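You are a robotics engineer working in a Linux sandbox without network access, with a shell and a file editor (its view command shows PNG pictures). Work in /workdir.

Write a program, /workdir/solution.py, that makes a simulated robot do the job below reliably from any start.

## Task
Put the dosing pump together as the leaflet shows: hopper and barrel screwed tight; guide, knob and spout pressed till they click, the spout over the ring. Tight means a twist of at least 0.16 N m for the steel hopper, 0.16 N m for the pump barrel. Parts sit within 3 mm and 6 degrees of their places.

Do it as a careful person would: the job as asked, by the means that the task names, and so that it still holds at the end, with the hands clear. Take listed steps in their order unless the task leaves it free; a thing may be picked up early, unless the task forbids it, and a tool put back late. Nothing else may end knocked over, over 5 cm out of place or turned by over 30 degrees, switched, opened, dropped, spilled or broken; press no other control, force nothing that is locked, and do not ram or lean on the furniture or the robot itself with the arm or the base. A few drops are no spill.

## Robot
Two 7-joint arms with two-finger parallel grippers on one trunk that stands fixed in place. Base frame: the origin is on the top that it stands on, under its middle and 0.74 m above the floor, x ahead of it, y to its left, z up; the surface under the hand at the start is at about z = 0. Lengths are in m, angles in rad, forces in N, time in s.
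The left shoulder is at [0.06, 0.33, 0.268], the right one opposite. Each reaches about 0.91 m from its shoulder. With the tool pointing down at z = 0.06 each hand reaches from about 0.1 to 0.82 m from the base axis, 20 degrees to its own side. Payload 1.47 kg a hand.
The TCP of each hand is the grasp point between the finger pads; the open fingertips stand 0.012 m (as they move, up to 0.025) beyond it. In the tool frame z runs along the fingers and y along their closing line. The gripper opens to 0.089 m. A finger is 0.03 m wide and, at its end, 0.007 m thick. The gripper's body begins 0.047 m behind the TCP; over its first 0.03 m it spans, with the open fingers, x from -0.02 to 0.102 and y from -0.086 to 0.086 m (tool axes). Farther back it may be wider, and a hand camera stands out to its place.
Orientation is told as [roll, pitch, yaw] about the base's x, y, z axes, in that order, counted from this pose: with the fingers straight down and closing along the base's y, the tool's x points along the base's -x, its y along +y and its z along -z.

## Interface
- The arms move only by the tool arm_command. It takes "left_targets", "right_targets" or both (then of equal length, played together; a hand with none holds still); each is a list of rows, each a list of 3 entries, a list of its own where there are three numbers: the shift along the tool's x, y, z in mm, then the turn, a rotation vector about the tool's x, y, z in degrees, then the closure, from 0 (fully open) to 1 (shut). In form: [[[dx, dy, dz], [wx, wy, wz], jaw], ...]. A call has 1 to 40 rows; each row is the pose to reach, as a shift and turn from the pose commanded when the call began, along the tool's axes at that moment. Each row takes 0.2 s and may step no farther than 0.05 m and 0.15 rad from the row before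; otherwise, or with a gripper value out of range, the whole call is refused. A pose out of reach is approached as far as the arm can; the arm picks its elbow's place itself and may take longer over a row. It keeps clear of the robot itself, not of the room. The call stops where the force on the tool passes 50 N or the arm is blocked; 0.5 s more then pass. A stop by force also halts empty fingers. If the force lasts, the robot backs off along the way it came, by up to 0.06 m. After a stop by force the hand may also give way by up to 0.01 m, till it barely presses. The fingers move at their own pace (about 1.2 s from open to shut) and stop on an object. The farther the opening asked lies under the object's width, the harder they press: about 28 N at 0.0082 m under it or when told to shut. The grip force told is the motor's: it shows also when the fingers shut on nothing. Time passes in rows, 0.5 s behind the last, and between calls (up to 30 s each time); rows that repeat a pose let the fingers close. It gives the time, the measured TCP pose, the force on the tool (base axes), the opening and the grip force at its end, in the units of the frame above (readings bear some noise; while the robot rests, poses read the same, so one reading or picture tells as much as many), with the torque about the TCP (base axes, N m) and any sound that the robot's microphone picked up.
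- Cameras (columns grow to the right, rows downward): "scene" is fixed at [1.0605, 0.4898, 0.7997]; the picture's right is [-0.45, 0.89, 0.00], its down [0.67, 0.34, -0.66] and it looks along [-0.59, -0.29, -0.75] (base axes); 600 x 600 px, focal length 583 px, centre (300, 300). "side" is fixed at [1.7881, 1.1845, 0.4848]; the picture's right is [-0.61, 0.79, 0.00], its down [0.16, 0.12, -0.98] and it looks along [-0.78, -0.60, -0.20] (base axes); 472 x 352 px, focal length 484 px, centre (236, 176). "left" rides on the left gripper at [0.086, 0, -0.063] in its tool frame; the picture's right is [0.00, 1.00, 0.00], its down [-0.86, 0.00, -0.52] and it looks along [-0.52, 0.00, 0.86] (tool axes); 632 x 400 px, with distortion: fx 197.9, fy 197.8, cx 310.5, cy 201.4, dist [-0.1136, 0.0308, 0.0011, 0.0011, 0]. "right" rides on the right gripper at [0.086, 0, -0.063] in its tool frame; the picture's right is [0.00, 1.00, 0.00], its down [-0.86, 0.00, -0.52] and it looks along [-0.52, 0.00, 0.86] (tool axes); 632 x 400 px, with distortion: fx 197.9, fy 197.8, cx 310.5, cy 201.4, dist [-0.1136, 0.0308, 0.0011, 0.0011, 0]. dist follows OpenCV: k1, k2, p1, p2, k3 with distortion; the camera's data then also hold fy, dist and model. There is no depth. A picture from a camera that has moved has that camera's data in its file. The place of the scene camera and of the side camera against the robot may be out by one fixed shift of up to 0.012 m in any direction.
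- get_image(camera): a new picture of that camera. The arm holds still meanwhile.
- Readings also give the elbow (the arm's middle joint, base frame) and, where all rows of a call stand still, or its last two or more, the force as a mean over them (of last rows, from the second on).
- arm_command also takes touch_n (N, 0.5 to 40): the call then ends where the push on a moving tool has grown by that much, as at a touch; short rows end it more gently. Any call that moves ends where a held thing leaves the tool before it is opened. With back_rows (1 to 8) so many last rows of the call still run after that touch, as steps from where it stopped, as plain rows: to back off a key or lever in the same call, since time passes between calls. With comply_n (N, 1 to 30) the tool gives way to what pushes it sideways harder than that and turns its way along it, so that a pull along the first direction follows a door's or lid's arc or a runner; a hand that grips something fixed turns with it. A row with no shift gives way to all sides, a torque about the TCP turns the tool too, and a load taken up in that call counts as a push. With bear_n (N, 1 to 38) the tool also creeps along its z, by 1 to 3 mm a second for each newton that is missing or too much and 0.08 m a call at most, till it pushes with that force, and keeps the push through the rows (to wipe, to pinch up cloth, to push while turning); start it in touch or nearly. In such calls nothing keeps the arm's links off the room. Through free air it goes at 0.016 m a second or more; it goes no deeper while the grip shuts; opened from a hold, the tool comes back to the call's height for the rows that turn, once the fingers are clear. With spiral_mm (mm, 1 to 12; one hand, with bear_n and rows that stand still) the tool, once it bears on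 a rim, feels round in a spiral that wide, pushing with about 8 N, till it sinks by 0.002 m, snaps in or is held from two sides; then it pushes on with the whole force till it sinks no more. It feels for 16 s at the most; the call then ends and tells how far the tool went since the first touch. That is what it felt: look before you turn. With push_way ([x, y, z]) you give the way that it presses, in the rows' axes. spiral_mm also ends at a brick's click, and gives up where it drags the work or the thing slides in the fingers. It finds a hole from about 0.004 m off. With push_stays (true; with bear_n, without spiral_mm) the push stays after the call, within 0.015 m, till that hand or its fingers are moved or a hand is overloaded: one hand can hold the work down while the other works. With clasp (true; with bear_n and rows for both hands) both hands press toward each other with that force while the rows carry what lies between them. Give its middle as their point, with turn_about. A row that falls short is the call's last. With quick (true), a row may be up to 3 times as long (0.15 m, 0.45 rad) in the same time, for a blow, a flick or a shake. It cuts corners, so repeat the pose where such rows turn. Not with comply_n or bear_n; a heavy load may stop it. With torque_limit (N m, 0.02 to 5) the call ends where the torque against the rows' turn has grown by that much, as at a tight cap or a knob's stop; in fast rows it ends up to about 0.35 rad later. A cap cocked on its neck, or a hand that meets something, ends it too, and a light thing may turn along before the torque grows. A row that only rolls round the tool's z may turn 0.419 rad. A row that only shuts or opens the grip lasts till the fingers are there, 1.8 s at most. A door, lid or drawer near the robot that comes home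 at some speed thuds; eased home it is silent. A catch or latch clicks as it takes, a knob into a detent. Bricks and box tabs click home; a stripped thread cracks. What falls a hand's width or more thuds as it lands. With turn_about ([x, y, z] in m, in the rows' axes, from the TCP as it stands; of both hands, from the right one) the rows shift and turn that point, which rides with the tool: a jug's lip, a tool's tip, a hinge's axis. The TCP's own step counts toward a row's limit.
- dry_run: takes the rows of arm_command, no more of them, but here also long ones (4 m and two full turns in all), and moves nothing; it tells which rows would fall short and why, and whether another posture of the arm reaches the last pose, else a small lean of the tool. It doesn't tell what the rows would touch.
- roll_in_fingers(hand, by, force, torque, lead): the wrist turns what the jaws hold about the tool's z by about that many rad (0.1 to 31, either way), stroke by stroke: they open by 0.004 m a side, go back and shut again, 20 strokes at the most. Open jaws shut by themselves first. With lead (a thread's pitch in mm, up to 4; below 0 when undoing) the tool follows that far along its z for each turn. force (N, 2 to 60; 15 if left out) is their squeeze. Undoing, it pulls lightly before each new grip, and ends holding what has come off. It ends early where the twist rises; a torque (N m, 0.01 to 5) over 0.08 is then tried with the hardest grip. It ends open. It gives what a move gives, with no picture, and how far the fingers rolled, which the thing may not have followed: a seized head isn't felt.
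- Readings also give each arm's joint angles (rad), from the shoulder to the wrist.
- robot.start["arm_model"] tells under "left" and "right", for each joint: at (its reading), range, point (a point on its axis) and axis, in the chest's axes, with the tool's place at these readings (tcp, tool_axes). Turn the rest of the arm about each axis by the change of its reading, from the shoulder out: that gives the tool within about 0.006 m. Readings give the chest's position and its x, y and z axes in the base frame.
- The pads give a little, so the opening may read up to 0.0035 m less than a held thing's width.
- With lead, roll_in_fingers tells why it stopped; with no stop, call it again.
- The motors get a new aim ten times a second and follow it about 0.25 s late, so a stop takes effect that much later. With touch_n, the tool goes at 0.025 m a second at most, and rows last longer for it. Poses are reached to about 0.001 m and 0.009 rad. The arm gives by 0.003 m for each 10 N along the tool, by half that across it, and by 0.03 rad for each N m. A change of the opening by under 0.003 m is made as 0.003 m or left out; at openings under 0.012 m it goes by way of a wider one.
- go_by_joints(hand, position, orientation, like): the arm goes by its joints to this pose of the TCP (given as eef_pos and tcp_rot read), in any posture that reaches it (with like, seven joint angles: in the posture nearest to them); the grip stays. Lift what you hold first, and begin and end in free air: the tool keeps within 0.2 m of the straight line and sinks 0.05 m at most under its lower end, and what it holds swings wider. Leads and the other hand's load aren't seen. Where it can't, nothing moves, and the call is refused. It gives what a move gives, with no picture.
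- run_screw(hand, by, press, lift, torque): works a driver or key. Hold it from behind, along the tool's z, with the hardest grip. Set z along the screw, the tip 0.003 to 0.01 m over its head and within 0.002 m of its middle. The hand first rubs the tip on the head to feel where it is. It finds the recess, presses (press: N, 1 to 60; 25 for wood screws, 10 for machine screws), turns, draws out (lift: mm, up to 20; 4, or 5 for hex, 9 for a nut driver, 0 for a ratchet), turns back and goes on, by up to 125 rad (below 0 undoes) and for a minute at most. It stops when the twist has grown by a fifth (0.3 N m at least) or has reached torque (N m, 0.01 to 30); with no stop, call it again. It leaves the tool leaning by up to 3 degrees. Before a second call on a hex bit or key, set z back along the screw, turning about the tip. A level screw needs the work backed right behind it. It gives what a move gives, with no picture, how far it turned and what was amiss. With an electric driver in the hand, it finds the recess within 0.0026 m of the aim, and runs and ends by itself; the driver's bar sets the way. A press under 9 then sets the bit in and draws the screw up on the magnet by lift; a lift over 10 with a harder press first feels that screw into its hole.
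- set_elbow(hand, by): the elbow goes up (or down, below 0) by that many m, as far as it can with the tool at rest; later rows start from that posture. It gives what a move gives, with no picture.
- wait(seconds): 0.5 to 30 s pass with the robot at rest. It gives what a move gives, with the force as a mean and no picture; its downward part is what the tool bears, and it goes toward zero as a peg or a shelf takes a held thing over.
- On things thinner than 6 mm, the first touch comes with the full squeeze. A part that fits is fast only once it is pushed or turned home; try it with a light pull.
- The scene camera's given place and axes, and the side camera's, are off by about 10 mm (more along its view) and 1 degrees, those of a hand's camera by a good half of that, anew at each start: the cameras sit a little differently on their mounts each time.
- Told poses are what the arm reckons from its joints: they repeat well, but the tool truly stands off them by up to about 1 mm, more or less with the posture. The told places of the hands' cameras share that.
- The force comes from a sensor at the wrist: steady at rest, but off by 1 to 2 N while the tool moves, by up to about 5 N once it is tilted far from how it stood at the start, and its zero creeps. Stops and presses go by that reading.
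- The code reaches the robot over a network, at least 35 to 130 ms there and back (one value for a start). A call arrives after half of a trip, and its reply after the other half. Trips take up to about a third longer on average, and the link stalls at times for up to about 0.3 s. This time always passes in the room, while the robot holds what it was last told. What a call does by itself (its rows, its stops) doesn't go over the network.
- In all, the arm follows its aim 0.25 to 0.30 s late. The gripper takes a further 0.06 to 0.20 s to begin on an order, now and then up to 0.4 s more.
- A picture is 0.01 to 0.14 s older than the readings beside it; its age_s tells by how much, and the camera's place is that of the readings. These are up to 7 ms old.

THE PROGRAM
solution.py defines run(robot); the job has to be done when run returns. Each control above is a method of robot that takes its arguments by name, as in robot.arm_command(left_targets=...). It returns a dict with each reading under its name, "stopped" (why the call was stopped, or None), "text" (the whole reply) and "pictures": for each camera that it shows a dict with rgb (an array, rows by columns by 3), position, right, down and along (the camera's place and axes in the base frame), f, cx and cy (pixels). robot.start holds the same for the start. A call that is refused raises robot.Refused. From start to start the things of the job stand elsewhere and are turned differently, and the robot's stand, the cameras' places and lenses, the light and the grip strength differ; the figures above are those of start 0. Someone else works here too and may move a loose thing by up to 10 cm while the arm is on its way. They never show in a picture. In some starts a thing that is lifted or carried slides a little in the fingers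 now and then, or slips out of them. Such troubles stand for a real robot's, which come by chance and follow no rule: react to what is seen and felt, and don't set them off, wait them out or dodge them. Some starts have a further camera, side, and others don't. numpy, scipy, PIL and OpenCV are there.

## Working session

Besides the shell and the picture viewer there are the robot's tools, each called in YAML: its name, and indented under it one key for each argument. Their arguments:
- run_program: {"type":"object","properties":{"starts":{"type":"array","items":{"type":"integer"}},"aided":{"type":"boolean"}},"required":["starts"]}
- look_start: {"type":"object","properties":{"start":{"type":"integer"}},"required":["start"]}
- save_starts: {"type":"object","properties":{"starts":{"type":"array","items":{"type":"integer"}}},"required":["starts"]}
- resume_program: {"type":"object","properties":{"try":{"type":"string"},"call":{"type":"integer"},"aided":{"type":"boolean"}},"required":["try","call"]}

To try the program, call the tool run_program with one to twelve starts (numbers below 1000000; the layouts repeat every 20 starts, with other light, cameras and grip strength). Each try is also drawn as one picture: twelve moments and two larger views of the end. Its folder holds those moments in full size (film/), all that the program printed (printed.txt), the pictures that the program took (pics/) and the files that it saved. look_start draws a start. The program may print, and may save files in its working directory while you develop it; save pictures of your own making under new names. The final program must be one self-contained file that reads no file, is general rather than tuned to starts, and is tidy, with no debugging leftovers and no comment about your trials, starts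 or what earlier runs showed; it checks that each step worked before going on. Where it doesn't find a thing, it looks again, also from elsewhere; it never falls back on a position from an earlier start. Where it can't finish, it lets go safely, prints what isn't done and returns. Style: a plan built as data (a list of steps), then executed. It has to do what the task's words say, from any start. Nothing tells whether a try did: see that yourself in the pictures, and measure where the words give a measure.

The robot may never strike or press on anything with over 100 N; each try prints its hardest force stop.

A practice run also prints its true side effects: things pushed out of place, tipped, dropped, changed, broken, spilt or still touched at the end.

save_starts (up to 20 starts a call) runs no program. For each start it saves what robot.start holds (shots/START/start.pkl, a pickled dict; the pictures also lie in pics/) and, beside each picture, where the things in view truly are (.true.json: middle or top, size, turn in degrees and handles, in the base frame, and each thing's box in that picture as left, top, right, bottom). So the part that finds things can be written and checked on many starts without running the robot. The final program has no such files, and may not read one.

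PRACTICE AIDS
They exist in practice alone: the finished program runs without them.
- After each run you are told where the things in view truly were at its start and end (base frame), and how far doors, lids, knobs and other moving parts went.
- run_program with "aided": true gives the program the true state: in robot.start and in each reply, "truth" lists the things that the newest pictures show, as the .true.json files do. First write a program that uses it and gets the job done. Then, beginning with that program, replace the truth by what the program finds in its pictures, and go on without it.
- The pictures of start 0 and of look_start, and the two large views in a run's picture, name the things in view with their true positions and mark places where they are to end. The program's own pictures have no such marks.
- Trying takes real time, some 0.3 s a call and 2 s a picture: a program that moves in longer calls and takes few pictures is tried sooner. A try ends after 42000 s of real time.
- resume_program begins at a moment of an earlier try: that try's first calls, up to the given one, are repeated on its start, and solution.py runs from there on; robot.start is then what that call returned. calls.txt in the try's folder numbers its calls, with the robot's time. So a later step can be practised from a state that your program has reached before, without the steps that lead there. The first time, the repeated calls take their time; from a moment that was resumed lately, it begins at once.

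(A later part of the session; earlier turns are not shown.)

```bash
cd /workdir && cat src/b_sight.py
```

```text
# Shapes: the lines along which a picture of a thing shows edges. Their measures are in mm.

def unit(vectors):
    return vectors / np.linalg.norm(vectors, axis=-1, keepdims=True)


def path(corners, radius=0.0, spacing=2.0):
    """Samples along a polyline: point, tangent, radius. With a radius, the two flanks of a rod."""
    corners = np.array(corners, float)
    run = np.append(0, np.cumsum(np.linalg.norm(np.diff(corners, axis=0), axis=1)))
    count = int(np.ceil(run[-1] / spacing))
    at = (np.arange(count) + 0.5) * run[-1] / count
    points = np.stack([np.interp(at, run, column) for column in corners.T], axis=1)
    tangents = unit(np.diff(corners, axis=0))[np.searchsorted(run, at) - 1]
    return np.vstack([np.c_[points, tangents, np.full(count, flank)] for flank in {-radius, radius}])


def circle(radius, z, x=0.0, y=0.0):
    count = int(np.clip(2 * PI * radius / 1.5, 24, 72))
    angles = np.arange(count) * 2 * PI / count
    cos, sin, zero = np.cos(angles), np.sin(angles), np.zeros(count)
    return np.c_[x + radius * cos, y + radius * sin, zero + z, -sin, cos, zero, zero]


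def wall(radius, low, high, x=0.0, y=0.0):
    return path([(x, y, low), (x, y, high)], radius)


def drum(radius, low, high, x=0.0, y=0.0):
    return [circle(radius, low, x, y), wall(radius, low, high, x, y), circle(radius, high, x, y)]


def oblong(left, right, front, back, z, corner=1.0):
    sides = [[(left + corner, y, z), (right - corner, y, z)] for y in (front, back)]
    sides += [[(x, front + corner, z), (x, back - corner, z)] for x in (left, right)]
    return [path(side, spacing=3.0) for side in sides]


@dataclass
class Shape:
    lines: list        # of samples
    drums: list        # the solid, as upright cylinders (radius, low, high, x, y) ...
    boxes: tuple = ()  # ... and boxes (left, right, front, back, high)
    paint: str = ""    # the colour that it shows ...
    painted: tuple = (0, 0)  # ... on a circle (radius, z)
    hiding: int = None  # how many of the drums hide what is behind them

    def __post_init__(self):
        samples = np.vstack(self.lines)
        self.points, self.tangents, self.radii = samples[:, :3] / 1000, samples[:, 3:6], samples[:, 6:] / 1000
        self.spots = circle(*self.painted)[::4, :3] / 1000
        self.drums = [(*cylinder, 0, 0)[:5] for cylinder in self.drums]

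    def holds(self, points):
        x, y, z = np.moveaxis(1000 * points, -1, 0)
        inside = np.zeros(x.shape, bool)
        for radius, low, high, at_x, at_y in self.drums[:self.hiding]:
            inside |= (np.hypot(x - at_x, y - at_y) < radius - 0.2) & (z > low) & (z < high - 0.2)
        for left, right, front, back, high in self.boxes:
            inside |= (x > left + 0.2) & (x < right - 0.2) & (y > front + 0.2) & (y < back - 0.2) & (z < high - 0.2)
        return inside

    def solids(self, place):
        return [place.world(np.vstack([circle(radius, z, x, y)[:, :3] for z in (low, high)]) / 1000)
                for radius, low, high, x, y in self.drums]

    def outline(self, eye):
        """The edge points that are seen from a place in the shape's frame, and their tangents."""
        across = eye - self.points
        across -= self.tangents * np.sum(across * self.tangents, axis=1, keepdims=True)
        ratio = np.clip(self.radii / np.linalg.norm(across, axis=1, keepdims=True), -1, 1)
        across = unit(across)
        points = self.points + self.radii * (ratio * across + np.sqrt(1 - ratio ** 2) * np.cross(self.tangents, across))
        probes = points[:, None] + unit(eye - points)[:, None] * np.geomspace(0.001, 0.13, 18)[:, None]
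        seen = ~self.holds(probes).any(axis=1)
        self.seen = seen
        return points[seen], self.tangents[seen]


SHAPES = {
    "base": Shape(
        [*oblong(-99.2, 99.2, -54.2, 54.2, 7, 9), *oblong(-88, 88, -4, 44, 77.8), circle(5, 77.8, 66, 20),
         circle(14, 78.8, -62, 20), circle(14.1, 90, -62, 20), circle(10.2, 89.6, -62, 20),
         circle(16.6, 78.8, 8, 20), circle(16.6, 90, 8, 20), circle(13.3, 89.6, 8, 20)],
        [(14, 78, 89.6, -62, 20), (16.5, 78, 89.6, 8, 20)], [(-88, 88, -4, 44, 77.8)]),
    "boss": Shape([circle(16.6, 78.8), circle(16.6, 90), circle(13.3, 89.6)], [(16.5, 78, 89.6)],
                  paint="pale", painted=(21, 78)),
    "inlet valve": Shape([*drum(9, 1.5, 4.7), wall(6.5, 10, 27), circle(6.7, 27.4)],
                         [(9, 0, 4.7), (6.5, 4.7, 27.4)], paint="pale", painted=(3, 28)),
    "steel hopper": Shape([circle(29.6, 98), circle(26.9, 97.8), wall(29.3, 51, 98)],
                          [(29.3, 51, 97.8), (20, 0, 51)], paint="dark", painted=(15, 98)),
    "hopper lid": Shape([circle(30.2, 9.8), wall(9.1, 12, 26), circle(6.9, 28), circle(9.1, 26.5)],
                        [(30, 0, 9.8), (9, 9.8, 26.5)], paint="blue", painted=(22, 10)),
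    "pump barrel": Shape([circle(22.3, 18.5), circle(12.5, 18.5), wall(15.9, 20, 75), circle(16, 75), circle(12.5, 75)],
                         [(22, 0, 18.5), (16, 18.5, 75)], paint="pale", painted=(19, 18), hiding=1),
    "pump piston": Shape([circle(17.3, 7.7), circle(12, 12.6), wall(4.8, 13, 103), circle(5, 103.3)],
                         [(12, 0, 12.6), (4.8, 12.6, 103.3)], paint="pale", painted=(10, 12)),
    "rod guide": Shape([*drum(19.5, 0.2, 14.9), circle(5.1, 14.9)], [(19.5, 0, 14.9)], paint="blue", painted=(13, 15)),
    "piston knob": Shape([*drum(14.7, 11, 20.8), circle(12, 24.2), circle(10.5, 0.4)],
                         [(10, 0, 11), (14.7, 11, 20.8), (12, 20.8, 24.2)], paint="dark", painted=(8, 24)),
    "filling spout": Shape([path([(8, 0, 50.7), (44, 0, 50.7), (49.7, 0, 48.5), (52, 0, 43), (52, 0, 21)], 3.1),
                            *drum(9.2, 15.2, 34.3), *oblong(-18.4, 18.4, -22, 22, 14.5)],
                           [(9.2, 15.2, 34.3)], paint="pale", painted=(15, 14.5)),
}


# Pictures

def ramp(values, low, high):
    return np.clip((values - low) / (high - low), 0, 1)


class View:
    """A picture of the hand camera, prepared for finding edges and colours in it."""

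    def __init__(self, picture):
        self.rgb = picture["rgb"]
        self.place = np.array(picture["position"], float)
        self.axes = np.array([picture["right"], picture["down"], picture["along"]], float).T
        self.lens = np.array([[picture["f"], 0, picture["cx"]], [0, picture["fy"], picture["cy"]], [0, 0, 1]])
        self.distortion = np.array(picture["dist"], float)
        self.clear = np.pad(np.ones(np.subtract(self.rgb.shape[:2], 8), np.uint8), 4)

        fine = cv2.resize(self.rgb.astype(np.float32) / 255, None, fx=2, fy=2, interpolation=cv2.INTER_CUBIC)
        fine = cv2.GaussianBlur(fine, (0, 0), 1.0)
        slope = cv2.Sobel(fine, -1, 1, 0, scale=0.25) + 1j * cv2.Sobel(fine, -1, 0, 1, scale=0.25)
        light = cv2.GaussianBlur(fine.mean(axis=2), (0, 0), 6) + 0.15
        edges = (slope ** 2).mean(axis=2) / light ** 2  # doubled angles: dark to bright counts like bright to dark
        self.edges = np.dstack([edges.real, edges.imag]).astype(np.float32)
        rough = cv2.resize(self.edges / (np.abs(edges) + 0.05 ** 2)[..., None], None, fx=0.5, fy=0.5, interpolation=cv2.INTER_AREA)
        self.rough = cv2.GaussianBlur(rough, (0, 0), 0.7).view(np.complex64)[..., 0]

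        red, green, blue = np.moveaxis(cv2.GaussianBlur(self.rgb.astype(np.float32), (0, 0), 1.0) + 10, -1, 0)
        hue = np.maximum(green / red, blue / red)
        self.paints = {"blue": ramp(blue / green, 1.15, 1.4), "pale": ramp(hue, 1.3, 1.15) * ramp(green, 50, 80),
                       "dark": ramp(green, 150, 100) * ramp(hue, 1.4, 1.2)}

    def camera(self, mount):
        """The camera's place and axes, given how it sits off its told place: a shift and a turn."""
        return self.place + self.axes @ mount[:3], self.axes @ turn(*mount[3:])

    def pixels(self, points, mount):
        """Where points show, as column + 1j * row."""
        place, axes = self.camera(mount)
        local = (points - place) @ axes
        flat = (local[..., 0] + 1j * local[..., 1]) / np.maximum(local[..., 2], 1e-4)
        k1, k2, p1, p2, _ = self.distortion
        square = flat.real ** 2 + flat.imag ** 2
        flat = flat * (1 + square * (k1 + k2 * square) + 2 * (p2 * flat.real + p1 * flat.imag)) + (p2 + 1j * p1) * square
        return flat.real * self.lens[0, 0] + self.lens[0, 2] + 1j * (flat.imag * self.lens[1, 1] + self.lens[1, 2])

    def cells(self, pixels):
        rows, columns = self.clear.shape
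        return np.clip(pixels.imag + 0.5, 0, rows - 1).astype(int), np.clip(pixels.real + 0.5, 0, columns - 1).astype(int)

    def without(self, solids, mount):
        """The view less what is hidden by convex solids, each given by its corners."""
        view = copy(self)
        view.clear = self.clear.copy()
        for corners in solids:
            pixels = self.pixels(corners, mount)
            hull = cv2.convexHull(np.clip(np.c_[pixels.real, pixels.imag], -3000, 3000).round().astype(np.int32))
            cv2.fillConvexPoly(view.clear, hull, 0)
            cv2.polylines(view.clear, [hull], True, 0, 3)
        return view

    def outline(self, shape, place, mount):
        """A shape's visible edge points in its own frame, their pixels and the normals there."""
        points, tangents = shape.outline(place.local(self.camera(mount)[0]))
        pixels = self.pixels(place.world(points), mount)
        ahead = self.pixels(place.world(points + 1e-4 * tangents), mount) - pixels
        return points, pixels, 1j * ahead / np.maximum(np.abs(ahead), 1e-9)

    def nearest_edges(self, pixels, normals, reach):
        """How far along each normal the likeliest edge lies, and how clear it is."""
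        steps = np.arange(-np.ceil(2 * reach) - 1, np.ceil(2 * reach) + 2) / 2
        at = (2 * (pixels[:, None] + normals[:, None] * steps) + 0.5 + 0.5j).astype(np.complex64)
        edges = cv2.remap(self.edges, at.real.copy(), at.imag.copy(), cv2.INTER_LINEAR).view(np.complex64)[..., 0]
        strength = np.sqrt(np.maximum((edges * normals[:, None].conj() ** 2).real, 0))
        before, here, after = strength[:, :-2], strength[:, 1:-1], strength[:, 2:]
        peaks = (here > before) & (here >= after)
        best = np.arange(len(pixels)), np.argmax(peaks * here * np.exp(-2 * (steps[1:-1] / reach) ** 2), axis=1)
        between = (after - before)[best] / np.maximum(2 * here - before - after, 1e-6)[best]
        clearness = peaks[best] * here[best] ** 2 / (here[best] ** 2 + 0.04 ** 2)
        return steps[1:-1][best[1]] + np.clip(between, -1, 1) / 4, clearness


def adjust(sightings, spread, reaches=(4, 3, 2.5, 2, 1.5, 1.5, 1.5)):
    """Fits parameters, zero at first and about as large as spread, so that outlines fall on edges.

    sightings(parameters) lists (view, shape, place, mount). Gives the parameters, the share of the
    outlines that lies on edges, and the covariance of the parameters."""
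    spread = np.array(spread)
    x = np.zeros(len(spread))
    for reach in reaches:
        nudged = [sightings(spread * (x + 0.01 * step)) for step in np.eye(len(x))]
        slopes, offsets, clearness = [np.zeros((0, len(x)))], [[]], [[]]
        for index, (view, shape, place, mount) in enumerate(sightings(spread * x)):
            points, pixels, normals = view.outline(shape, place, mount)
            seen = view.clear[view.cells(pixels)] > 0
            if seen.sum() > 5:
                points, pixels, normals = points[seen], pixels[seen], normals[seen]
                moved = np.array([view.pixels(other[index][2].world(points), other[index][3]) for other in nudged])
                slopes.append(100 * ((moved - pixels) * normals.conj()).real.T)
                for found, values in zip((offsets, clearness), view.nearest_edges(pixels, normals, reach)):
                    found.append(values)
        slopes, offsets, clearness = (np.concatenate(values) for values in (slopes, offsets, clearness))
        step = np.zeros(len(x))
        for _ in range(4):
            weights = clearness / (1 + ((offsets - slopes @ step) / (0.4 * reach)) ** 2)
            information = slopes.T @ (slopes * weights[:, None]) + np.eye(len(x))
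            step = np.linalg.solve(information, slopes.T @ (weights * offsets) - x)
        x += step
    share = np.sum(clearness * np.exp(-0.5 * (offsets / 0.7) ** 2)) / (len(offsets) + 10)
    return spread * x, share, np.linalg.inv(information) * np.outer(spread, spread)


def likeness(shape, place, shifts, views, mount):
    """For each shift of a place: how much the pictures look like the shape standing there, from 0 to 1."""
    edges, colours, counts = np.zeros((3, len(shifts)))
    for view in views:
        if np.linalg.norm(view.place - place.foot) > SIGHT:
            continue
        points, _, normals = view.outline(shape, place, mount)
        sparse = slice(None, None, max(1, len(points) // 60))
        cells = view.cells(view.pixels(place.world(points[sparse]) + shifts[:, None], mount))
        seen = view.clear[cells].mean(axis=1)
        weight = ramp(seen, 0.4, 0.8) / np.linalg.norm(view.place - place.foot)
        along = np.maximum((view.rough[cells] * normals[sparse].conj() ** 2).real, 0)
        edges += weight * (along * view.clear[cells]).mean(axis=1) / np.maximum(seen, 0.01)
        cells = view.cells(view.pixels(place.world(shape.spots) + shifts[:, None], mount))
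        colours += weight * (view.paints[shape.paint][cells].mean(axis=1) if shape.paint else 1)
        counts += weight
    return edges * colours / (counts + 0.5) ** 2


def search(shape, area, z, views, mount, yaws=(0.0,), count=4):
    """The likeliest places of a shape within an area (least x, y, greatest x, y), the best one first."""
    tile = np.stack(np.meshgrid(*[np.arange(-0.0225, 0.023, 0.003)] * 2, [0.0]), axis=-1).reshape(-1, 3)
    places = [standing([x, y, z], yaw) for yaw in yaws
              for x in np.arange(area[0], area[2], 0.048) + 0.024 for y in np.arange(area[1], area[3], 0.048) + 0.024]
    scores = np.array([likeness(shape, place, tile, views, mount) for place in places])
    feet = np.array([place.foot + tile for place in places])
    found = []
    for _ in range(count):
        best = np.unravel_index(scores.argmax(), scores.shape)
        found.append((Place(feet[best], places[best[0]].axes), scores[best]))
        scores[np.linalg.norm(feet - feet[best], axis=2) < 0.012] = 0
    return found


def mount_from_features(views):
    """How the camera sits on the hand, from features of the room that two pictures share."""
    sift = cv2.SIFT_create(contrastThreshold=0.015)
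    rays, looks = [], []
    for view in views:
        mask = cv2.erode(view.clear, np.ones((15, 15), np.uint8))
        points, look = sift.detectAndCompute(cv2.cvtColor(view.rgb, cv2.COLOR_RGB2GRAY), mask)
        pixels = np.array([point.pt for point in points]).reshape(-1, 1, 2) - 0.25
        flat = cv2.undistortPointsIter(pixels, view.lens, view.distortion, None, None, (3, 50, 1e-9))[:, 0]
        rays.append(np.c_[flat, np.ones(len(flat))])
        looks.append(look)
    pairs = [(i, j, rays[i][first.queryIdx], rays[j][first.trainIdx])
             for i in range(len(views)) for j in range(i) if np.linalg.norm(views[i].place - views[j].place) > 0.03
             for first, second in cv2.BFMatcher().knnMatch(looks[i], looks[j], k=2)
             if first.distance < 0.7 * second.distance]
    one, other, one_ray, other_ray = map(np.array, zip(*pairs))

    def misses(mount):
        places, axes = map(np.array, zip(*(view.camera(mount) for view in views)))
        a, b = np.einsum("nij,nj->ni", axes[one], one_ray), np.einsum("nij,nj->ni", axes[other], other_ray)
        between = places[one] - places[other]
        scale = np.hypot(np.linalg.norm(np.cross(a, between), axis=1), np.linalg.norm(np.cross(b, between), axis=1))
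        return views[0].lens[0, 0] * np.sum(np.cross(a, b) * between, axis=1) / scale

    mount = np.zeros(6)
    for limit in (12, 5, 2, 1):
        good = np.abs(misses(mount)) < limit
        mount = least_squares(lambda m: np.append(misses(m)[good], 0.1 * m / MOUNT_SPREAD), mount, loss="cauchy",
                              f_scale=limit / 3, x_scale=MOUNT_SPREAD).x
    mount_from_features.n = good.sum()
    return mount
```

```bash
cd /workdir && cat src/c_arm.py src/b_truth.py
```

```text
def azimuth(point):
    return np.arctan2(point[1] - SHOULDER[1], point[0] - SHOULDER[0])


def easy_yaw(point):
    """The yaw at which the wrist is in the middle of its range, the camera facing outward."""
    return azimuth(point) - PI


def fingertip(width):
    """How far the fingertips stand beyond the TCP at this opening."""
    return np.sqrt(0.055 ** 2 - (width / 2 - 0.009) ** 2) - 0.030


@dataclass(frozen=True)
class Pose:
    """A pose of the TCP. A tilt leans the wrist away from the camera's side."""
    place: np.ndarray
    yaw: float
    tilt: float

    @property
    def axes(self):
        return turn(0, 0, self.yaw) @ turn(0, self.tilt, 0) @ TOOL_DOWN

    @staticmethod
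    def putting(tool_point, target, yaw, tilt):
        """The pose that brings a point of the tool frame to the target."""
        return Pose(target - Pose(target, yaw, tilt).axes @ tool_point, yaw, tilt)

    def shifted(self, shift):
        return Pose(self.place + shift, self.yaw, self.tilt)

    def way_to(self, goal, stride, swing):
        count = int(max(1, np.ceil(np.linalg.norm(goal.place - self.place) / stride),
                        np.ceil(np.hypot(goal.yaw - self.yaw, goal.tilt - self.tilt) / swing)))
        return [Pose(self.place + (goal.place - self.place) * s, self.yaw + (goal.yaw - self.yaw) * s,
                     self.tilt + (goal.tilt - self.tilt) * s) for s in np.arange(1, count + 1) / count]

    def in_reach(self, spare=0.0):
        along = self.axes[:, 2]
        to_shoulder = SHOULDER - (self.place - 0.247 * along)
        depth = to_shoulder @ along
        span = np.hypot(depth, np.linalg.norm(to_shoulder - depth * along) - 0.076)
        return 0.16 + spare < span < 0.64 - spare and abs(self.yaw - easy_yaw(self.place)) < PI + 0.1

    def drawn_in(self):
        """The nearest pose on the level line through the shoulder that the arm reaches with ease."""
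        outward = level(azimuth(self.place))
        shifts = sorted(np.arange(-0.2, 0.15, 0.005), key=abs)
        return next((pose for pose in (self.shifted(s * outward) for s in shifts) if pose.in_reach(0.015)), self)

    def outline(self, opening):
        """Points on the outside of the gripper and its camera."""
        tip, half = fingertip(opening), opening / 2
        corners = [(0.015, half + 0.007, tip), (0.015, half + 0.012, tip - 0.030), (0.016, half + 0.030, tip - 0.048),
                   (0.016, half + 0.038, tip - 0.060), (0.025, 0.060, -0.075), (0.040, 0.050, -0.110)]
        points = [(sx * x, sy * y, z) for x, y, z in corners for sx in (-1, 0, 1) for sy in (-1, 1)]
        points += [(x, y, -0.047) for x in (0.065, 0.085, 0.105) for y in (-0.024, 0.0, 0.024)]
        return self.place + np.array(points) @ self.axes.T


class Arm:
    """Drives one arm by absolute poses and keeps its latest readings."""

    def __init__(self, robot, side, reading):
        self.robot, self.side, self.reading = robot, side, reading
        self.jaw = self.jaw_for(self.width)
        self.aim = Pose(self.place, self.read("joint angles")[6] + easy_yaw(self.place) if side == "left" else 0.0, 0.0)
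        self.resume()

    def read(self, name):
        return np.array(self.reading[f"{self.side}_{name}"])

    @property
    def place(self):
        return self.read("eef_pos")

    @property
    def axes(self):
        return Rotation.from_euler("xyz", self.read("tcp_rot")).as_matrix() @ TOOL_DOWN

    @property
    def force(self):
        return self.read("contact_force")

    @property
    def twist(self):
        return float(self.read("wrist_torque")[2])

    @property
    def width(self):
        return float(self.read("grip_width"))

    @staticmethod
    def jaw_for(opening):
        return float(np.clip(1 - opening / FULL_OPENING, 0, 1))

    def resume(self):
        """Takes the measured pose for the commanded one."""
        _, tilt, yaw = self.read("tcp_rot")
        self.aim = Pose(self.place, self.aim.yaw + wrap(yaw - self.aim.yaw), tilt)
        self.aim_axes = self.axes

    def rows(self, poses):
        into_tool = self.aim_axes.T
        return [[(1000 * into_tool @ (pose.place - self.aim.place)).tolist(),
                 np.degrees(Rotation.from_matrix(into_tool @ pose.axes).as_rotvec()).tolist(), self.jaw]
                for pose in poses]

    def command(self, rows, **options):
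        self.reading = self.robot.arm_command(**{f"{self.side}_targets": rows}, **options)

    def way(self, goals, stride, swing):
        poses = [self.aim]
        for goal in goals:
            poses += poses[-1].way_to(goal, stride, swing)
        return poses[1:]

    def go(self, *goals, stride=0.04, swing=0.13, dwell=0, **options):
        """Moves through the goals; tells whether it got to the last one."""
        poses = self.way(goals, stride, swing)
        poses += poses[-1:] * dwell
        while poses:
            batch, poses = poses[:22], poses[22:]
            self.command(self.rows(batch), **options)
            self.aim, self.aim_axes = batch[-1], batch[-1].axes
            off = np.linalg.norm(self.place - self.aim.place) + 0.1 * np.linalg.norm(self.axes - self.aim_axes)
            if self.reading["stopped"] or off > 0.012:
                self.resume()
                return False
        return True

    def must_go(self, *goals, **options):
        if not self.go(*goals, **options):
            raise Trouble(f"the arm stopped short ({self.reading['stopped'] or 'out of reach'})")

    def can_go(self, *goals):
        text = self.robot.dry_run(**{f"{self.side}_targets": self.rows(self.way(goals, 0.5, 1.0))})["text"]
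        return "every row is in reach" in text

    def bring(self, tool_point, target, yaw, tilt, within=0.0005):
        """Sets a point of the tool frame on the target, correcting by the readings."""
        goal = Pose.putting(tool_point, target, yaw, tilt)
        self.must_go(goal, dwell=1)
        for _ in range(4):
            miss = target - (self.place + self.axes @ tool_point)
            if np.linalg.norm(miss * [1, 1, 0.5]) < within and np.linalg.norm(self.axes - goal.axes) < 0.012:
                break
            self.resume()
            self.must_go(goal, dwell=1)

    def set_opening(self, opening):
        self.jaw = self.jaw_for(opening)
        self.command([[[0, 0, 0], [0, 0, 0], self.jaw]])

    def rest(self):
        self.reading = self.robot.wait(seconds=0.5)

    def push_down(self, force, rows, **options):
        self.command([[[0, 0, 0], [0, 0, 0], self.jaw]] * rows, bear_n=force,
                     push_way=(self.axes.T @ -UP).tolist(), **options)
        self.resume()

    def snapped(self):
        return "snap" in self.reading["text"].partition("heard:")[2]

    def back_off(self, shift, load=0.0):
        """Moves clear of a contact. Under a load the commanded pose lies deeper than the measured one."""
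        goal = self.aim.shifted(shift)
        self.aim = self.aim.shifted(-load * (GIVE_DOWN * UP + GIVE_INWARD * level(azimuth(self.place))))
        self.go(goal, stride=0.02)
        self.resume()


import pickle
@dataclass
class Place:
    foot: np.ndarray
    yaw: float = 0.0
    lean: float = 0.0
HEIGHT={"inlet valve":.028,"steel hopper":.098,"hopper lid":.028,"pump barrel":.075,"pump piston":.104,"rod guide":.015,"piston knob":.024,"filling spout":.054}
class Eyes:
    def __init__(s,robot,arm):
        s.robot=robot; s.arm=arm; s.shots=[]; s.T={}; s.upd(robot.start); s.n=0; s.rng=np.random.default_rng(int(1e4*robot.start['left_eef_pos'][0]))
        dr=robot.dry_run
        def dry(**k):
            o=dr(**k); 'every row is in' in o['text'] or print('  dry:',o['text'][:300].replace('\n',' | ')); return o
        robot.dry_run=dry
        ac=robot.arm_command
        def cmd(**k):
            s.n+=1
            if s.n>1200: raise RuntimeError('too many calls')
            return ac(**k)
        robot.arm_command=cmd
    def upd(s,o):
        t=o['truth']; t=t['things'] if isinstance(t,dict) else t
        for x in t: s.T[x['name']]=x
        return t
    def look(s,tag):
        o=s.robot.get_image(camera='left'); a=s.arm; t=s.upd(o)
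        s.shots.append(dict(tag=tag,pic=o['pictures']['left'],p=a.place,R=a.axes,w=a.width,truth=t,clock=a.reading['clock']))
        s.note(tag,tag.rsplit(' ',1)[0],quiet=True)
    def note(s,tag,name,foot=None,quiet=False):
        a=s.arm; l=a.reading; s.upd(l) if l.get('truth') else 0
        extra=[x for x in l['text'].split('\n') if not x.startswith(('left_','right_','chest','clock','left joints','stopped'))]
        t=s.T.get(name); B=s.T['dosing pump base']
        print(' ',tag,'t',l['clock'],'p',l['left_eef_pos'],'y%.2f t%.2f'%(a.aim.yaw,a.aim.tilt),'F',l['left_contact_force'],'T',l['left_wrist_torque'],'w',a.width,'q',np.round(l['left_joint angles'],1).tolist(),'' if foot is None else foot.round(4),(l['stopped'] or '')[15:90],extra or '')
        if t and (not quiet or tag.endswith('fitted')): print('        true',t['centre'],t['yaw'],t['tilt'],t['foot_top_z'],'base',B['centre'][:2],B['yaw'])
    def place(s,name):
        t=s.T[name]; c=np.array(t['centre']); y=np.radians(t['yaw'])
        if name=='filling spout': y-=PI/2; c=c-0.023*level(y)
        return Place(at_height(c,t['foot_top_z'][0]),y)
    def survey(s,views): return s.place('dosing pump base'),{st.part:s.place(st.part) for st in PLAN}
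    def part(s,name,views,before):
        p=s.place(name)
        if np.linalg.norm(p.foot-before.foot)>0.003: print('MOVED',name,before,p)
        return p
    def base(s,views,before):
        p=s.place('dosing pump base')
        if len(views)==1: s.err=level(s.rng.uniform(0,7))*s.rng.uniform(.0006,.002)
        p.foot=p.foot+s.err
        if np.linalg.norm(p.foot-before.foot)>0.006: print('MOVED base',before,p)
        if len(views)==2: print('   err',(s.err*1000).round(1))
        return p
    def hold(s,name,views,hold):
        f=s.arm.axes.T@(s.place(name).foot-s.arm.place)
        print('   hold',name,hold.foot.round(4),f.round(4),s.T[name]['tilt'])
        if np.linalg.norm((f-hold.foot)*[1,0,1])>0.002: print('SLID'); return Hold(f*[1,0,1],hold.tilt)
        return hold
    def save(s): pickle.dump(s.shots,open('shots.pkl','wb'))
```

```bash
cd /workdir && cat src/d_task.py; cat dev/vl.py
```

```text
@dataclass
class Hold:
    """How a part sits in the fingers: its foot in the tool frame, and the tilt that sets it upright."""
    foot: np.ndarray
    tilt: float


class Assembly:
    def __init__(self, robot):
        self.robot = robot
        self.arm = None
        self.eyes = None
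        self.base = None
        self.places = {}
        self.fitted = []

    # Where things are

    def seat(self, step, z):
        return at_height(self.base.foot + turn(0, 0, self.base.yaw) @ [*step.seat, 0], z)

    def posts(self, without):
        """Everything that the hand could meet, as upright cylinders: x, y, radius, top."""
        posts = [(*(self.base.foot + turn(0, 0, self.base.yaw) @ [x, 0.02, 0])[:2], 0.028, 0.078)
                 for x in np.linspace(-0.066, 0.066, 5)]
        for step in PLAN:
            if step.part != without:
                foot = self.seat(step, step.home) if step in self.fitted else self.places[step.part].foot
                posts += [(*foot[:2], radius, foot[2] + top) for radius, top in BULK[step.part]]
        return np.array(posts)

    def clearance(self, pose, opening, posts):
        points = pose.outline(opening)[:, None]
        beside = np.linalg.norm(points[..., :2] - posts[:, :2], axis=2) - posts[:, 2]
        return np.maximum(beside, points[..., 2] - posts[:, 3]).min()

    # Moving about

    def route(self, start, goal, hang):
        """From one pose to another over everything; hang is how far the load reaches under the TCP."""
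        def ramp(pose):
            low = at_height(pose.place, max(pose.place[2], OVER_LOOSE_PARTS + hang))
            span = np.linalg.norm((low - SHOULDER)[:2])
            high = SHOULDER + level(azimuth(low)) * np.clip(span, 0.27, 0.66)
            return [Pose(low, pose.yaw, pose.tilt),
                    Pose(at_height(high, max(low[2], OVER_THE_PUMP + hang)), pose.yaw, pose.tilt).drawn_in()]
        return ramp(start) + ramp(goal)[::-1] + [goal]

    def travel(self, goal, hang=0.025):
        self.arm.must_go(*self.route(self.arm.aim, goal, hang))

    def pad_point(self, step):
        return np.array([0, 0, fingertip(step.width) - step.depth])

    def grip_pose(self, step, foot, yaw, tilt):
        height = step.pad + (0.0 if step.part == "steel hopper" else 0.013 * np.sin(tilt))
        return Pose.putting(self.pad_point(step), foot + height * UP, yaw, tilt)

    def grip_poses(self, step, foot, heading, tilt, liked_yaw, opening):
        """The ways to hold a part that stands at foot, each with its cost."""
        posts = self.posts(step.part)
        middle = easy_yaw(foot)
        if step.part == "filling spout":
            yaws = middle + wrap(heading + PI - middle) + 2 * PI * np.array([-1, 0, 1])
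        else:
            yaws = middle + np.append(np.linspace(-2.8, 2.8, 29), np.clip(wrap(liked_yaw - middle), -2.8, 2.8))
        found = []
        for yaw in yaws:
            pose = self.grip_pose(step, foot, yaw, tilt)
            if pose.in_reach() and pose.shifted(0.06 * UP).in_reach():
                room = self.clearance(pose, opening, posts)
                if room > 0.002:
                    found.append((0.3 * abs(wrap(yaw - liked_yaw)) + 2 * tilt + 100 * max(0, 0.018 - room), pose))
        return sorted(found, key=lambda item: item[0])

    def seat_poses(self, step, tilt):
        foot = self.seat(step, step.loose)
        liked = self.base.yaw - PI if step.seat == BARREL_SEAT else easy_yaw(foot)
        self_posts = self.grip_poses(step, foot, self.base.yaw - PI / 2, tilt, liked, step.width + 0.011)
        return [pose for _, pose in self_posts]

    def choose_grip(self, step):
        place = self.places[step.part]
        options = [option for tilt in step.tilts if self.seat_poses(step, tilt)
                   for option in self.grip_poses(step, place.foot, place.yaw, tilt, easy_yaw(place.foot), step.opening)]
        for _, pose in sorted(options, key=lambda item: item[0])[:12]:
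            if self.arm.can_go(*self.route(self.arm.aim, pose, 0.025)):
                return pose
        raise Trouble("the hand cannot get at it")

    def choose_seat_pose(self, step, hold, hang):
        for pose in self.seat_poses(step, hold.tilt)[:12]:
            if self.arm.can_go(*self.route(self.arm.aim, pose, hang)):
                return pose
        raise Trouble("the hand cannot get at its seat")

    # The parts of a step

    def prepare(self):
        right = Arm(self.robot, "right", self.robot.start)
        right.go(Pose(at_height(right.place, RIGHT_HAND_REST[2]), 0.0, 0.0), Pose(np.array(RIGHT_HAND_REST), 0.0, 0.0))
        self.arm = Arm(self.robot, "left", right.reading)
        self.eyes = Eyes(self.robot, self.arm)
        self.arm.jaw = 0.0
        views = []
        for x, y, z, swivel, tilt in SURVEY:
            place = np.array([x, y, z])
            self.arm.must_go(Pose(place, easy_yaw(place) + swivel, tilt))
            views.append(self.eyes.look("survey"))
        self.base, self.places = self.eyes.survey(views)

    def pick(self, step):
        arm = self.arm
        for _ in range(4):
            grip = self.choose_grip(step)
            arm.jaw = arm.jaw_for(step.opening)
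            foot = self.places[step.part].foot
            above = Pose.putting(CAMERA_PLACE, foot, grip.yaw, grip.tilt)
            above = Pose(at_height(above.place, max(0.15, grip.place[2] + 0.06)), grip.yaw, grip.tilt)
            self.travel(above if above.in_reach() else grip.shifted(0.1 * UP))
            views = [self.eyes.look(step.part + " above")]
            if self.spot(step, views) > 0.012:
                continue
            grip = self.aim_at(step, grip)
            arm.must_go(Pose(at_height(grip.place, arm.aim.place[2]), grip.yaw, grip.tilt), grip.shifted(0.04 * UP))
            views.append(self.eyes.look(step.part + " near"))
            if self.spot(step, views) > 0.006:
                continue
            grip = self.aim_at(step, grip)
            arm.bring(np.zeros(3), grip.place + 0.03 * UP, grip.yaw, grip.tilt)
            arm.must_go(arm.aim.shifted(-0.03 * UP), touch_n=6)
            arm.set_opening(0)
            if abs(arm.width - step.width) > 0.004:
                raise Trouble(f"the fingers closed to {1000 * arm.width:.0f} mm")
            foot = arm.axes.T @ (self.places[step.part].foot - arm.place) * [1, 0, 1]
            hold = Hold(foot, grip.tilt)
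            self.eyes.look(step.part + " gripped")
            arm.must_go(arm.aim.shifted(0.03 * UP), stride=0.01)
            return hold
        raise Trouble("it does not stay in one place")

    def aim_at(self, step, grip):
        place = self.places[step.part]
        yaw = grip.yaw + wrap(place.yaw + PI - grip.yaw) if step.part == "filling spout" else grip.yaw
        return self.grip_pose(step, place.foot, yaw, grip.tilt)

    def spot(self, step, views):
        """Updates the place of a loose part; tells how far that is from where it was thought to be."""
        before = self.places[step.part]
        self.places[step.part] = self.eyes.part(step.part, views, before)
        return np.linalg.norm(self.places[step.part].foot - before.foot)

    def spot_base(self, views):
        before = self.base
        self.base = self.eyes.base(views, before)
        return np.linalg.norm(self.base.foot - before.foot) + 0.07 * abs(wrap(self.base.yaw - before.yaw))

    def check_held(self, step):
        if abs(self.arm.width - step.width) > 0.004:
            raise Trouble("it slipped out of the fingers")

    def carry(self, step, hold):
        """Brings the held part to just over its seat."""
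        arm = self.arm
        for _ in range(4):
            hang = -(Pose(UP, 0.0, hold.tilt).axes @ hold.foot)[2]
            pose = self.choose_seat_pose(step, hold, hang)
            over = Pose.putting(hold.foot, self.seat(step, step.entry + 0.008), pose.yaw, hold.tilt)
            high = Pose(at_height(over.place, OVER_THE_PUMP + hang), over.yaw, over.tilt).drawn_in()
            aside = high.shifted(0.06 * level(high.yaw))
            self.travel(aside if aside.in_reach() else high, hang)
            self.check_held(step)
            views = [self.eyes.look(step.part + " aside")]
            if self.spot_base(views) > 0.01:
                continue
            hold = self.eyes.hold(step.part, views, hold)
            yaw = over.yaw + (wrap(self.base.yaw + PI / 2 - over.yaw) if step.part == "filling spout" else 0.0)
            arm.must_go(high, Pose.putting(hold.foot, self.seat(step, step.entry + 0.012), yaw, hold.tilt))
            self.check_held(step)
            views.append(self.eyes.look(step.part + " over"))
            if self.spot_base(views) > 0.005:
                continue
            hold = self.eyes.hold(step.part, views[-1:], hold)
            arm.bring(hold.foot, self.seat(step, step.entry + 0.006), yaw, hold.tilt)
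            return hold
        raise Trouble("the pump does not stay in one place")

    def foot_of(self, hold):
        return self.arm.place + self.arm.axes @ hold.foot

    def lower(self, step, hold):
        """Lowers the part into its seat, feeling for the way in where it lands on a rim."""
        arm = self.arm
        for _ in range(3):
            arm.go(arm.aim.shifted((step.loose - 0.004 - self.foot_of(hold)[2]) * UP), touch_n=4)
            self.check_held(step)
            self.eyes.note("lowered", step.part, self.foot_of(hold))
            if self.foot_of(hold)[2] > step.loose + 0.002:
                arm.push_down(7, 4, spiral_mm=4)
                self.eyes.note("spiral", step.part, self.foot_of(hold))
            if self.foot_of(hold)[2] < step.loose + 0.002:
                return
        raise Trouble("it does not go into its seat")

    def let_go(self, step):
        self.arm.set_opening(step.width + 0.011)
        self.arm.resume()
        self.eyes.note("let go", step.part)

    def leave(self, step, hold):
        self.let_go(step)
        self.arm.back_off(0.04 * UP)

    def free_yaws(self, step, place, opening):
        """The longest stroke that the hand has room for around a part."""
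        posts = self.posts(step.part)
        yaws = easy_yaw(place) + np.arange(-2.8, 2.81, 0.1)
        free = [self.clearance(Pose(place, yaw, 0.0), opening, posts) > 0.007 for yaw in yaws]
        strokes = [(yaws[i], yaws[j]) for i in range(len(yaws)) for j in range(i + 3, min(i + 17, len(yaws)))
                   if all(free[i:j + 1])]
        if not strokes:
            raise Trouble("there is no room to turn it")
        return max(strokes, key=lambda s: s[1] - s[0] - 0.05 * abs(np.mean(s) - self.arm.aim.yaw))

    def screw(self, step, hold):
        arm = self.arm
        opening = step.width + 0.010
        grip = self.grip_pose(step, at_height(self.foot_of(hold), step.loose), arm.aim.yaw, 0.0)
        self.let_go(step)
        low, high = self.free_yaws(step, grip.place - (step.loose - step.home) * UP, opening)
        if abs(arm.aim.tilt) > 0.05 or not low - 0.2 < arm.aim.yaw < high + 0.2:
            arm.set_opening(step.opening)
            arm.must_go(arm.aim.shifted(0.045 * UP), stride=0.02)
            arm.must_go(Pose(grip.place + 0.045 * UP, high, 0.0))
            arm.must_go(Pose(grip.place, arm.aim.yaw, 0.0), touch_n=6)
        turned = 0.0
        for _ in range(int(7 * PI / (high - low)) + 3):
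            sunk = min(turned / (2 * PI) * THREAD_PITCH, step.loose - step.home)
            arm.bring(np.zeros(3), grip.place - sunk * UP, high, 0.0, 0.001)
            idle = arm.twist
            arm.set_opening(0)
            self.check_held(step)
            self.eyes.note("grip", step.part, quiet=True)
            sink = (high - low) / (2 * PI) * THREAD_PITCH
            free = arm.go(Pose(arm.aim.place - sink * UP, low, 0.0), torque_limit=0.08)
            self.eyes.note("stroke %.2f" % turned, step.part)
            tight = not free and self.tighten(low, idle)
            turned += high - arm.aim.yaw
            if tight:
                self.eyes.note("tight %.2f" % turned, step.part)
                return self.leave(step, hold)
            arm.set_opening(opening)
        raise Trouble("it does not come tight")

    def tighten(self, low, idle):
        """Turns on in small steps, reading the twist at rest, until that is well over what is asked."""
        arm, twists = self.arm, [0.0]
        while arm.aim.yaw > low - 0.05 and len(twists) < 30 and (len(twists) < 6 or max(twists[-3:]) > 0.06):
            arm.must_go(Pose(arm.aim.place, arm.aim.yaw - 0.035, 0.0), dwell=2)
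            twists.append(arm.twist - idle)
            self.eyes.note("fine", "", quiet=True)
            if min(twists[-2:]) >= TIGHT or twists[-1] >= 1.5 * TIGHT:
                return True
        return False

    def press(self, step):
        """Presses ever harder, straight down, until the part snaps home; tells whether it did, and the force."""
        for force in (10, 18, 25, 31, 38, 38):
            self.arm.push_down(force, 6, comply_n=2)
            self.eyes.note("press %d" % force, step.part)
            if self.arm.snapped():
                break
        return self.arm.snapped(), self.arm.force[2]

    def click(self, step, hold):
        arm = self.arm
        if step.part == "filling spout":
            snapped, load = self.press(step)
            self.let_go(step)
            arm.back_off(-0.05 * arm.axes[:, 2], load)
        else:
            top = at_height(self.foot_of(hold), step.loose + HEIGHT[step.part])
            gap = 0.017 if step.part == "rod guide" else 0.0
            self.let_go(step)
            arm.back_off(0.025 * UP)
            arm.bring(np.array([0, 0, fingertip(gap)]), top + 0.008 * UP, arm.aim.yaw, 0.0)
            arm.set_opening(gap)
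            arm.go(arm.aim.shifted(-0.014 * UP), touch_n=4)
            self.eyes.note("tip", step.part, arm.place + arm.axes @ [0, 0, fingertip(gap)])
            snapped, load = self.press(step)
            arm.back_off(0.04 * UP, load)
        if not snapped:
            raise Trouble("it does not click")

    def do(self, step):
        hold = self.carry(step, self.pick(step))
        self.lower(step, hold)
        {"rest": self.leave, "screw": self.screw, "click": self.click}[step.fixing](step, hold)
        self.arm.set_opening(step.opening + 0.02)
        self.eyes.look(step.part + " fitted")
        self.fitted.append(step)


SURVEY = [(0.40, 0.30, 0.27, 2.0, 0.3), (0.30, 0.22, 0.22, 0.6, 0.2), (0.44, 0.22, 0.22, 0.0, 0.3),
          (0.66, 0.27, 0.20, 0.0, 0.4), (0.66, 0.22, 0.20, -1.2, 0.3), (0.54, 0.22, 0.20, -2.6, 0.0),
          (0.52, 0.20, 0.20, -1.4, 0.0), (0.55, 0.22, 0.20, 0.0, 0.0), (0.50, 0.24, 0.20, 1.4, 0.0)]
BULK = {"inlet valve": [(0.009, 0.028)], "steel hopper": [(0.0295, 0.098)], "hopper lid": [(0.0305, 0.009), (0.009, 0.028)],
        "pump barrel": [(0.022, 0.018), (0.016, 0.075)], "pump piston": [(0.0165, 0.012), (0.005, 0.104)],
        "rod guide": [(0.0195, 0.015)], "piston knob": [(0.015, 0.024)], "filling spout": [(0.028, 0.056)]}


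def run(robot):
    job = Assembly(robot)
    try:
        job.prepare()
        for step in PLAN:
            print("==", step.part)
            job.do(step)
    except Trouble as trouble:
        print("TROUBLE", trouble)
        job.eyes.note("trouble", step.part)
        job.arm.rest(); job.eyes.note("trouble", step.part); job.eyes.look("trouble")
    finally:
        job.eyes.save()
import pickle,glob,sys,time,os
exec(''.join(open(f'/workdir/src/{n}.py').read() for n in ('a_head','c_arm','b_sight')),globals())
np.set_printoptions(precision=2,suppress=True,linewidth=190)
def hand_solids(p,R,w):
    tip,h=fingertip(w),w/2
    links=([(h,tip),(h+.007,tip),(h+.012,tip-.03),(h,tip-.035)],[(h,tip-.03),(h+.013,tip-.025),(h+.038,tip-.04),(h+.045,tip-.06),(.07,-.05),(h,-.05)],[(0,-.04),(.09,-.04),(0,-.06),(.09,-.06)])
    return [p+np.array([(x,side*y,z) for y,z in link for x in (-.015,.015)])@R.T for link in links for side in (-1,1)]
def load(run,pred=lambda t:True,mount=np.zeros(6)):
    out=[]
    for s in pickle.load(open(f'/workdir/runs/{run}/shots.pkl','rb')):
        if pred(s['tag']):
            v=View(s['pic']); v.s=s; v.tag=s['tag']; v.T={t['name']:t for t in s['truth']}
            out.append(v.without(hand_solids(s['p'],s['R'],s['w']),mount))
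    return out
def true(t):
    c=np.array(t['centre']); y=np.radians(t['yaw'])
    if t['name']=='filling spout': y-=PI/2; c=c-0.023*level(y); return standing(at_height(c,t['foot_top_z'][0]+.0005),y)
    return standing(at_height(c,t['foot_top_z'][0]),y)
def alltruth(V):
    T={}
    for v in V: T.update(v.T)
    T['base']=T['dosing pump base']; return T
def draw(v,items,mount,k=4,box=None):
    im=cv2.resize(v.rgb,None,fx=k,fy=k,interpolation=cv2.INTER_CUBIC)[...,::-1].copy()
    m=cv2.resize(v.clear,None,fx=k,fy=k,interpolation=cv2.INTER_NEAREST)==0; im[m]=im[m]//2+np.array([0,0,60],np.uint8)
    P=[]
    for shape,place in items:
        _,px,n=v.outline(shape,place,mount); P+=list(px)
        for p in px: cv2.circle(im,(int(((p.real+.5)*k-.5)*16),int(((p.imag+.5)*k-.5)*16)),10,(0,0,255),-1,cv2.LINE_AA,4)
    if box:
        c=np.mean(P); x=int(np.clip(c.real*k-box/2,0,im.shape[1]-box)); y=int(np.clip(c.imag*k-box/2,0,im.shape[0]-box)); im=im[y:y+box,x:x+box]
    return im[::-1,::-1]
def sheet(ims,cols,out='/workdir/view/c.png'):
    h,w=ims[0].shape[:2]; rows=-(-len(ims)//cols); W=np.zeros((rows*h,cols*w,3),np.uint8)
    for i,im in enumerate(ims): W[i//cols*h:i//cols*h+im.shape[0],i%cols*w:i%cols*w+im.shape[1]]=im
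    cv2.imwrite(out,W)
RUNS=[f.split('/')[-2] for f in sorted(glob.glob('/workdir/runs/01[3-9]*/shots.pkl'))]
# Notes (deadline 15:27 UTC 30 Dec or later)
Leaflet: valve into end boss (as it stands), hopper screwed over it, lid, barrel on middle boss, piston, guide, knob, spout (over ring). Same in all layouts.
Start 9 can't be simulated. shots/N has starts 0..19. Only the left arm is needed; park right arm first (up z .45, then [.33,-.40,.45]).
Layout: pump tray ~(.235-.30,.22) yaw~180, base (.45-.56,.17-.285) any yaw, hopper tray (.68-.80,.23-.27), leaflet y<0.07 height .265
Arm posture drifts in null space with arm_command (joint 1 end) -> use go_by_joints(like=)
Left q7 = yaw - azimuth + pi (limit 3.054) -> keep yaw-azimuth in (-6.19,-0.09), middle -pi = camera on the outer side. Vertical-tool reach 0.72 from shoulder (.06,.33): lid & hopper need a tilted grasp.
Vertical tool needs r>=~0.22 from shoulder (q4 limit) -> spout (r .14-.19) needs tilt. Gripper = xArm G1: finger pivot y = w/2+.026 (+.012 radius), .049..037 behind TCP; tips .012(open)..025(shut) beyond TCP.
```

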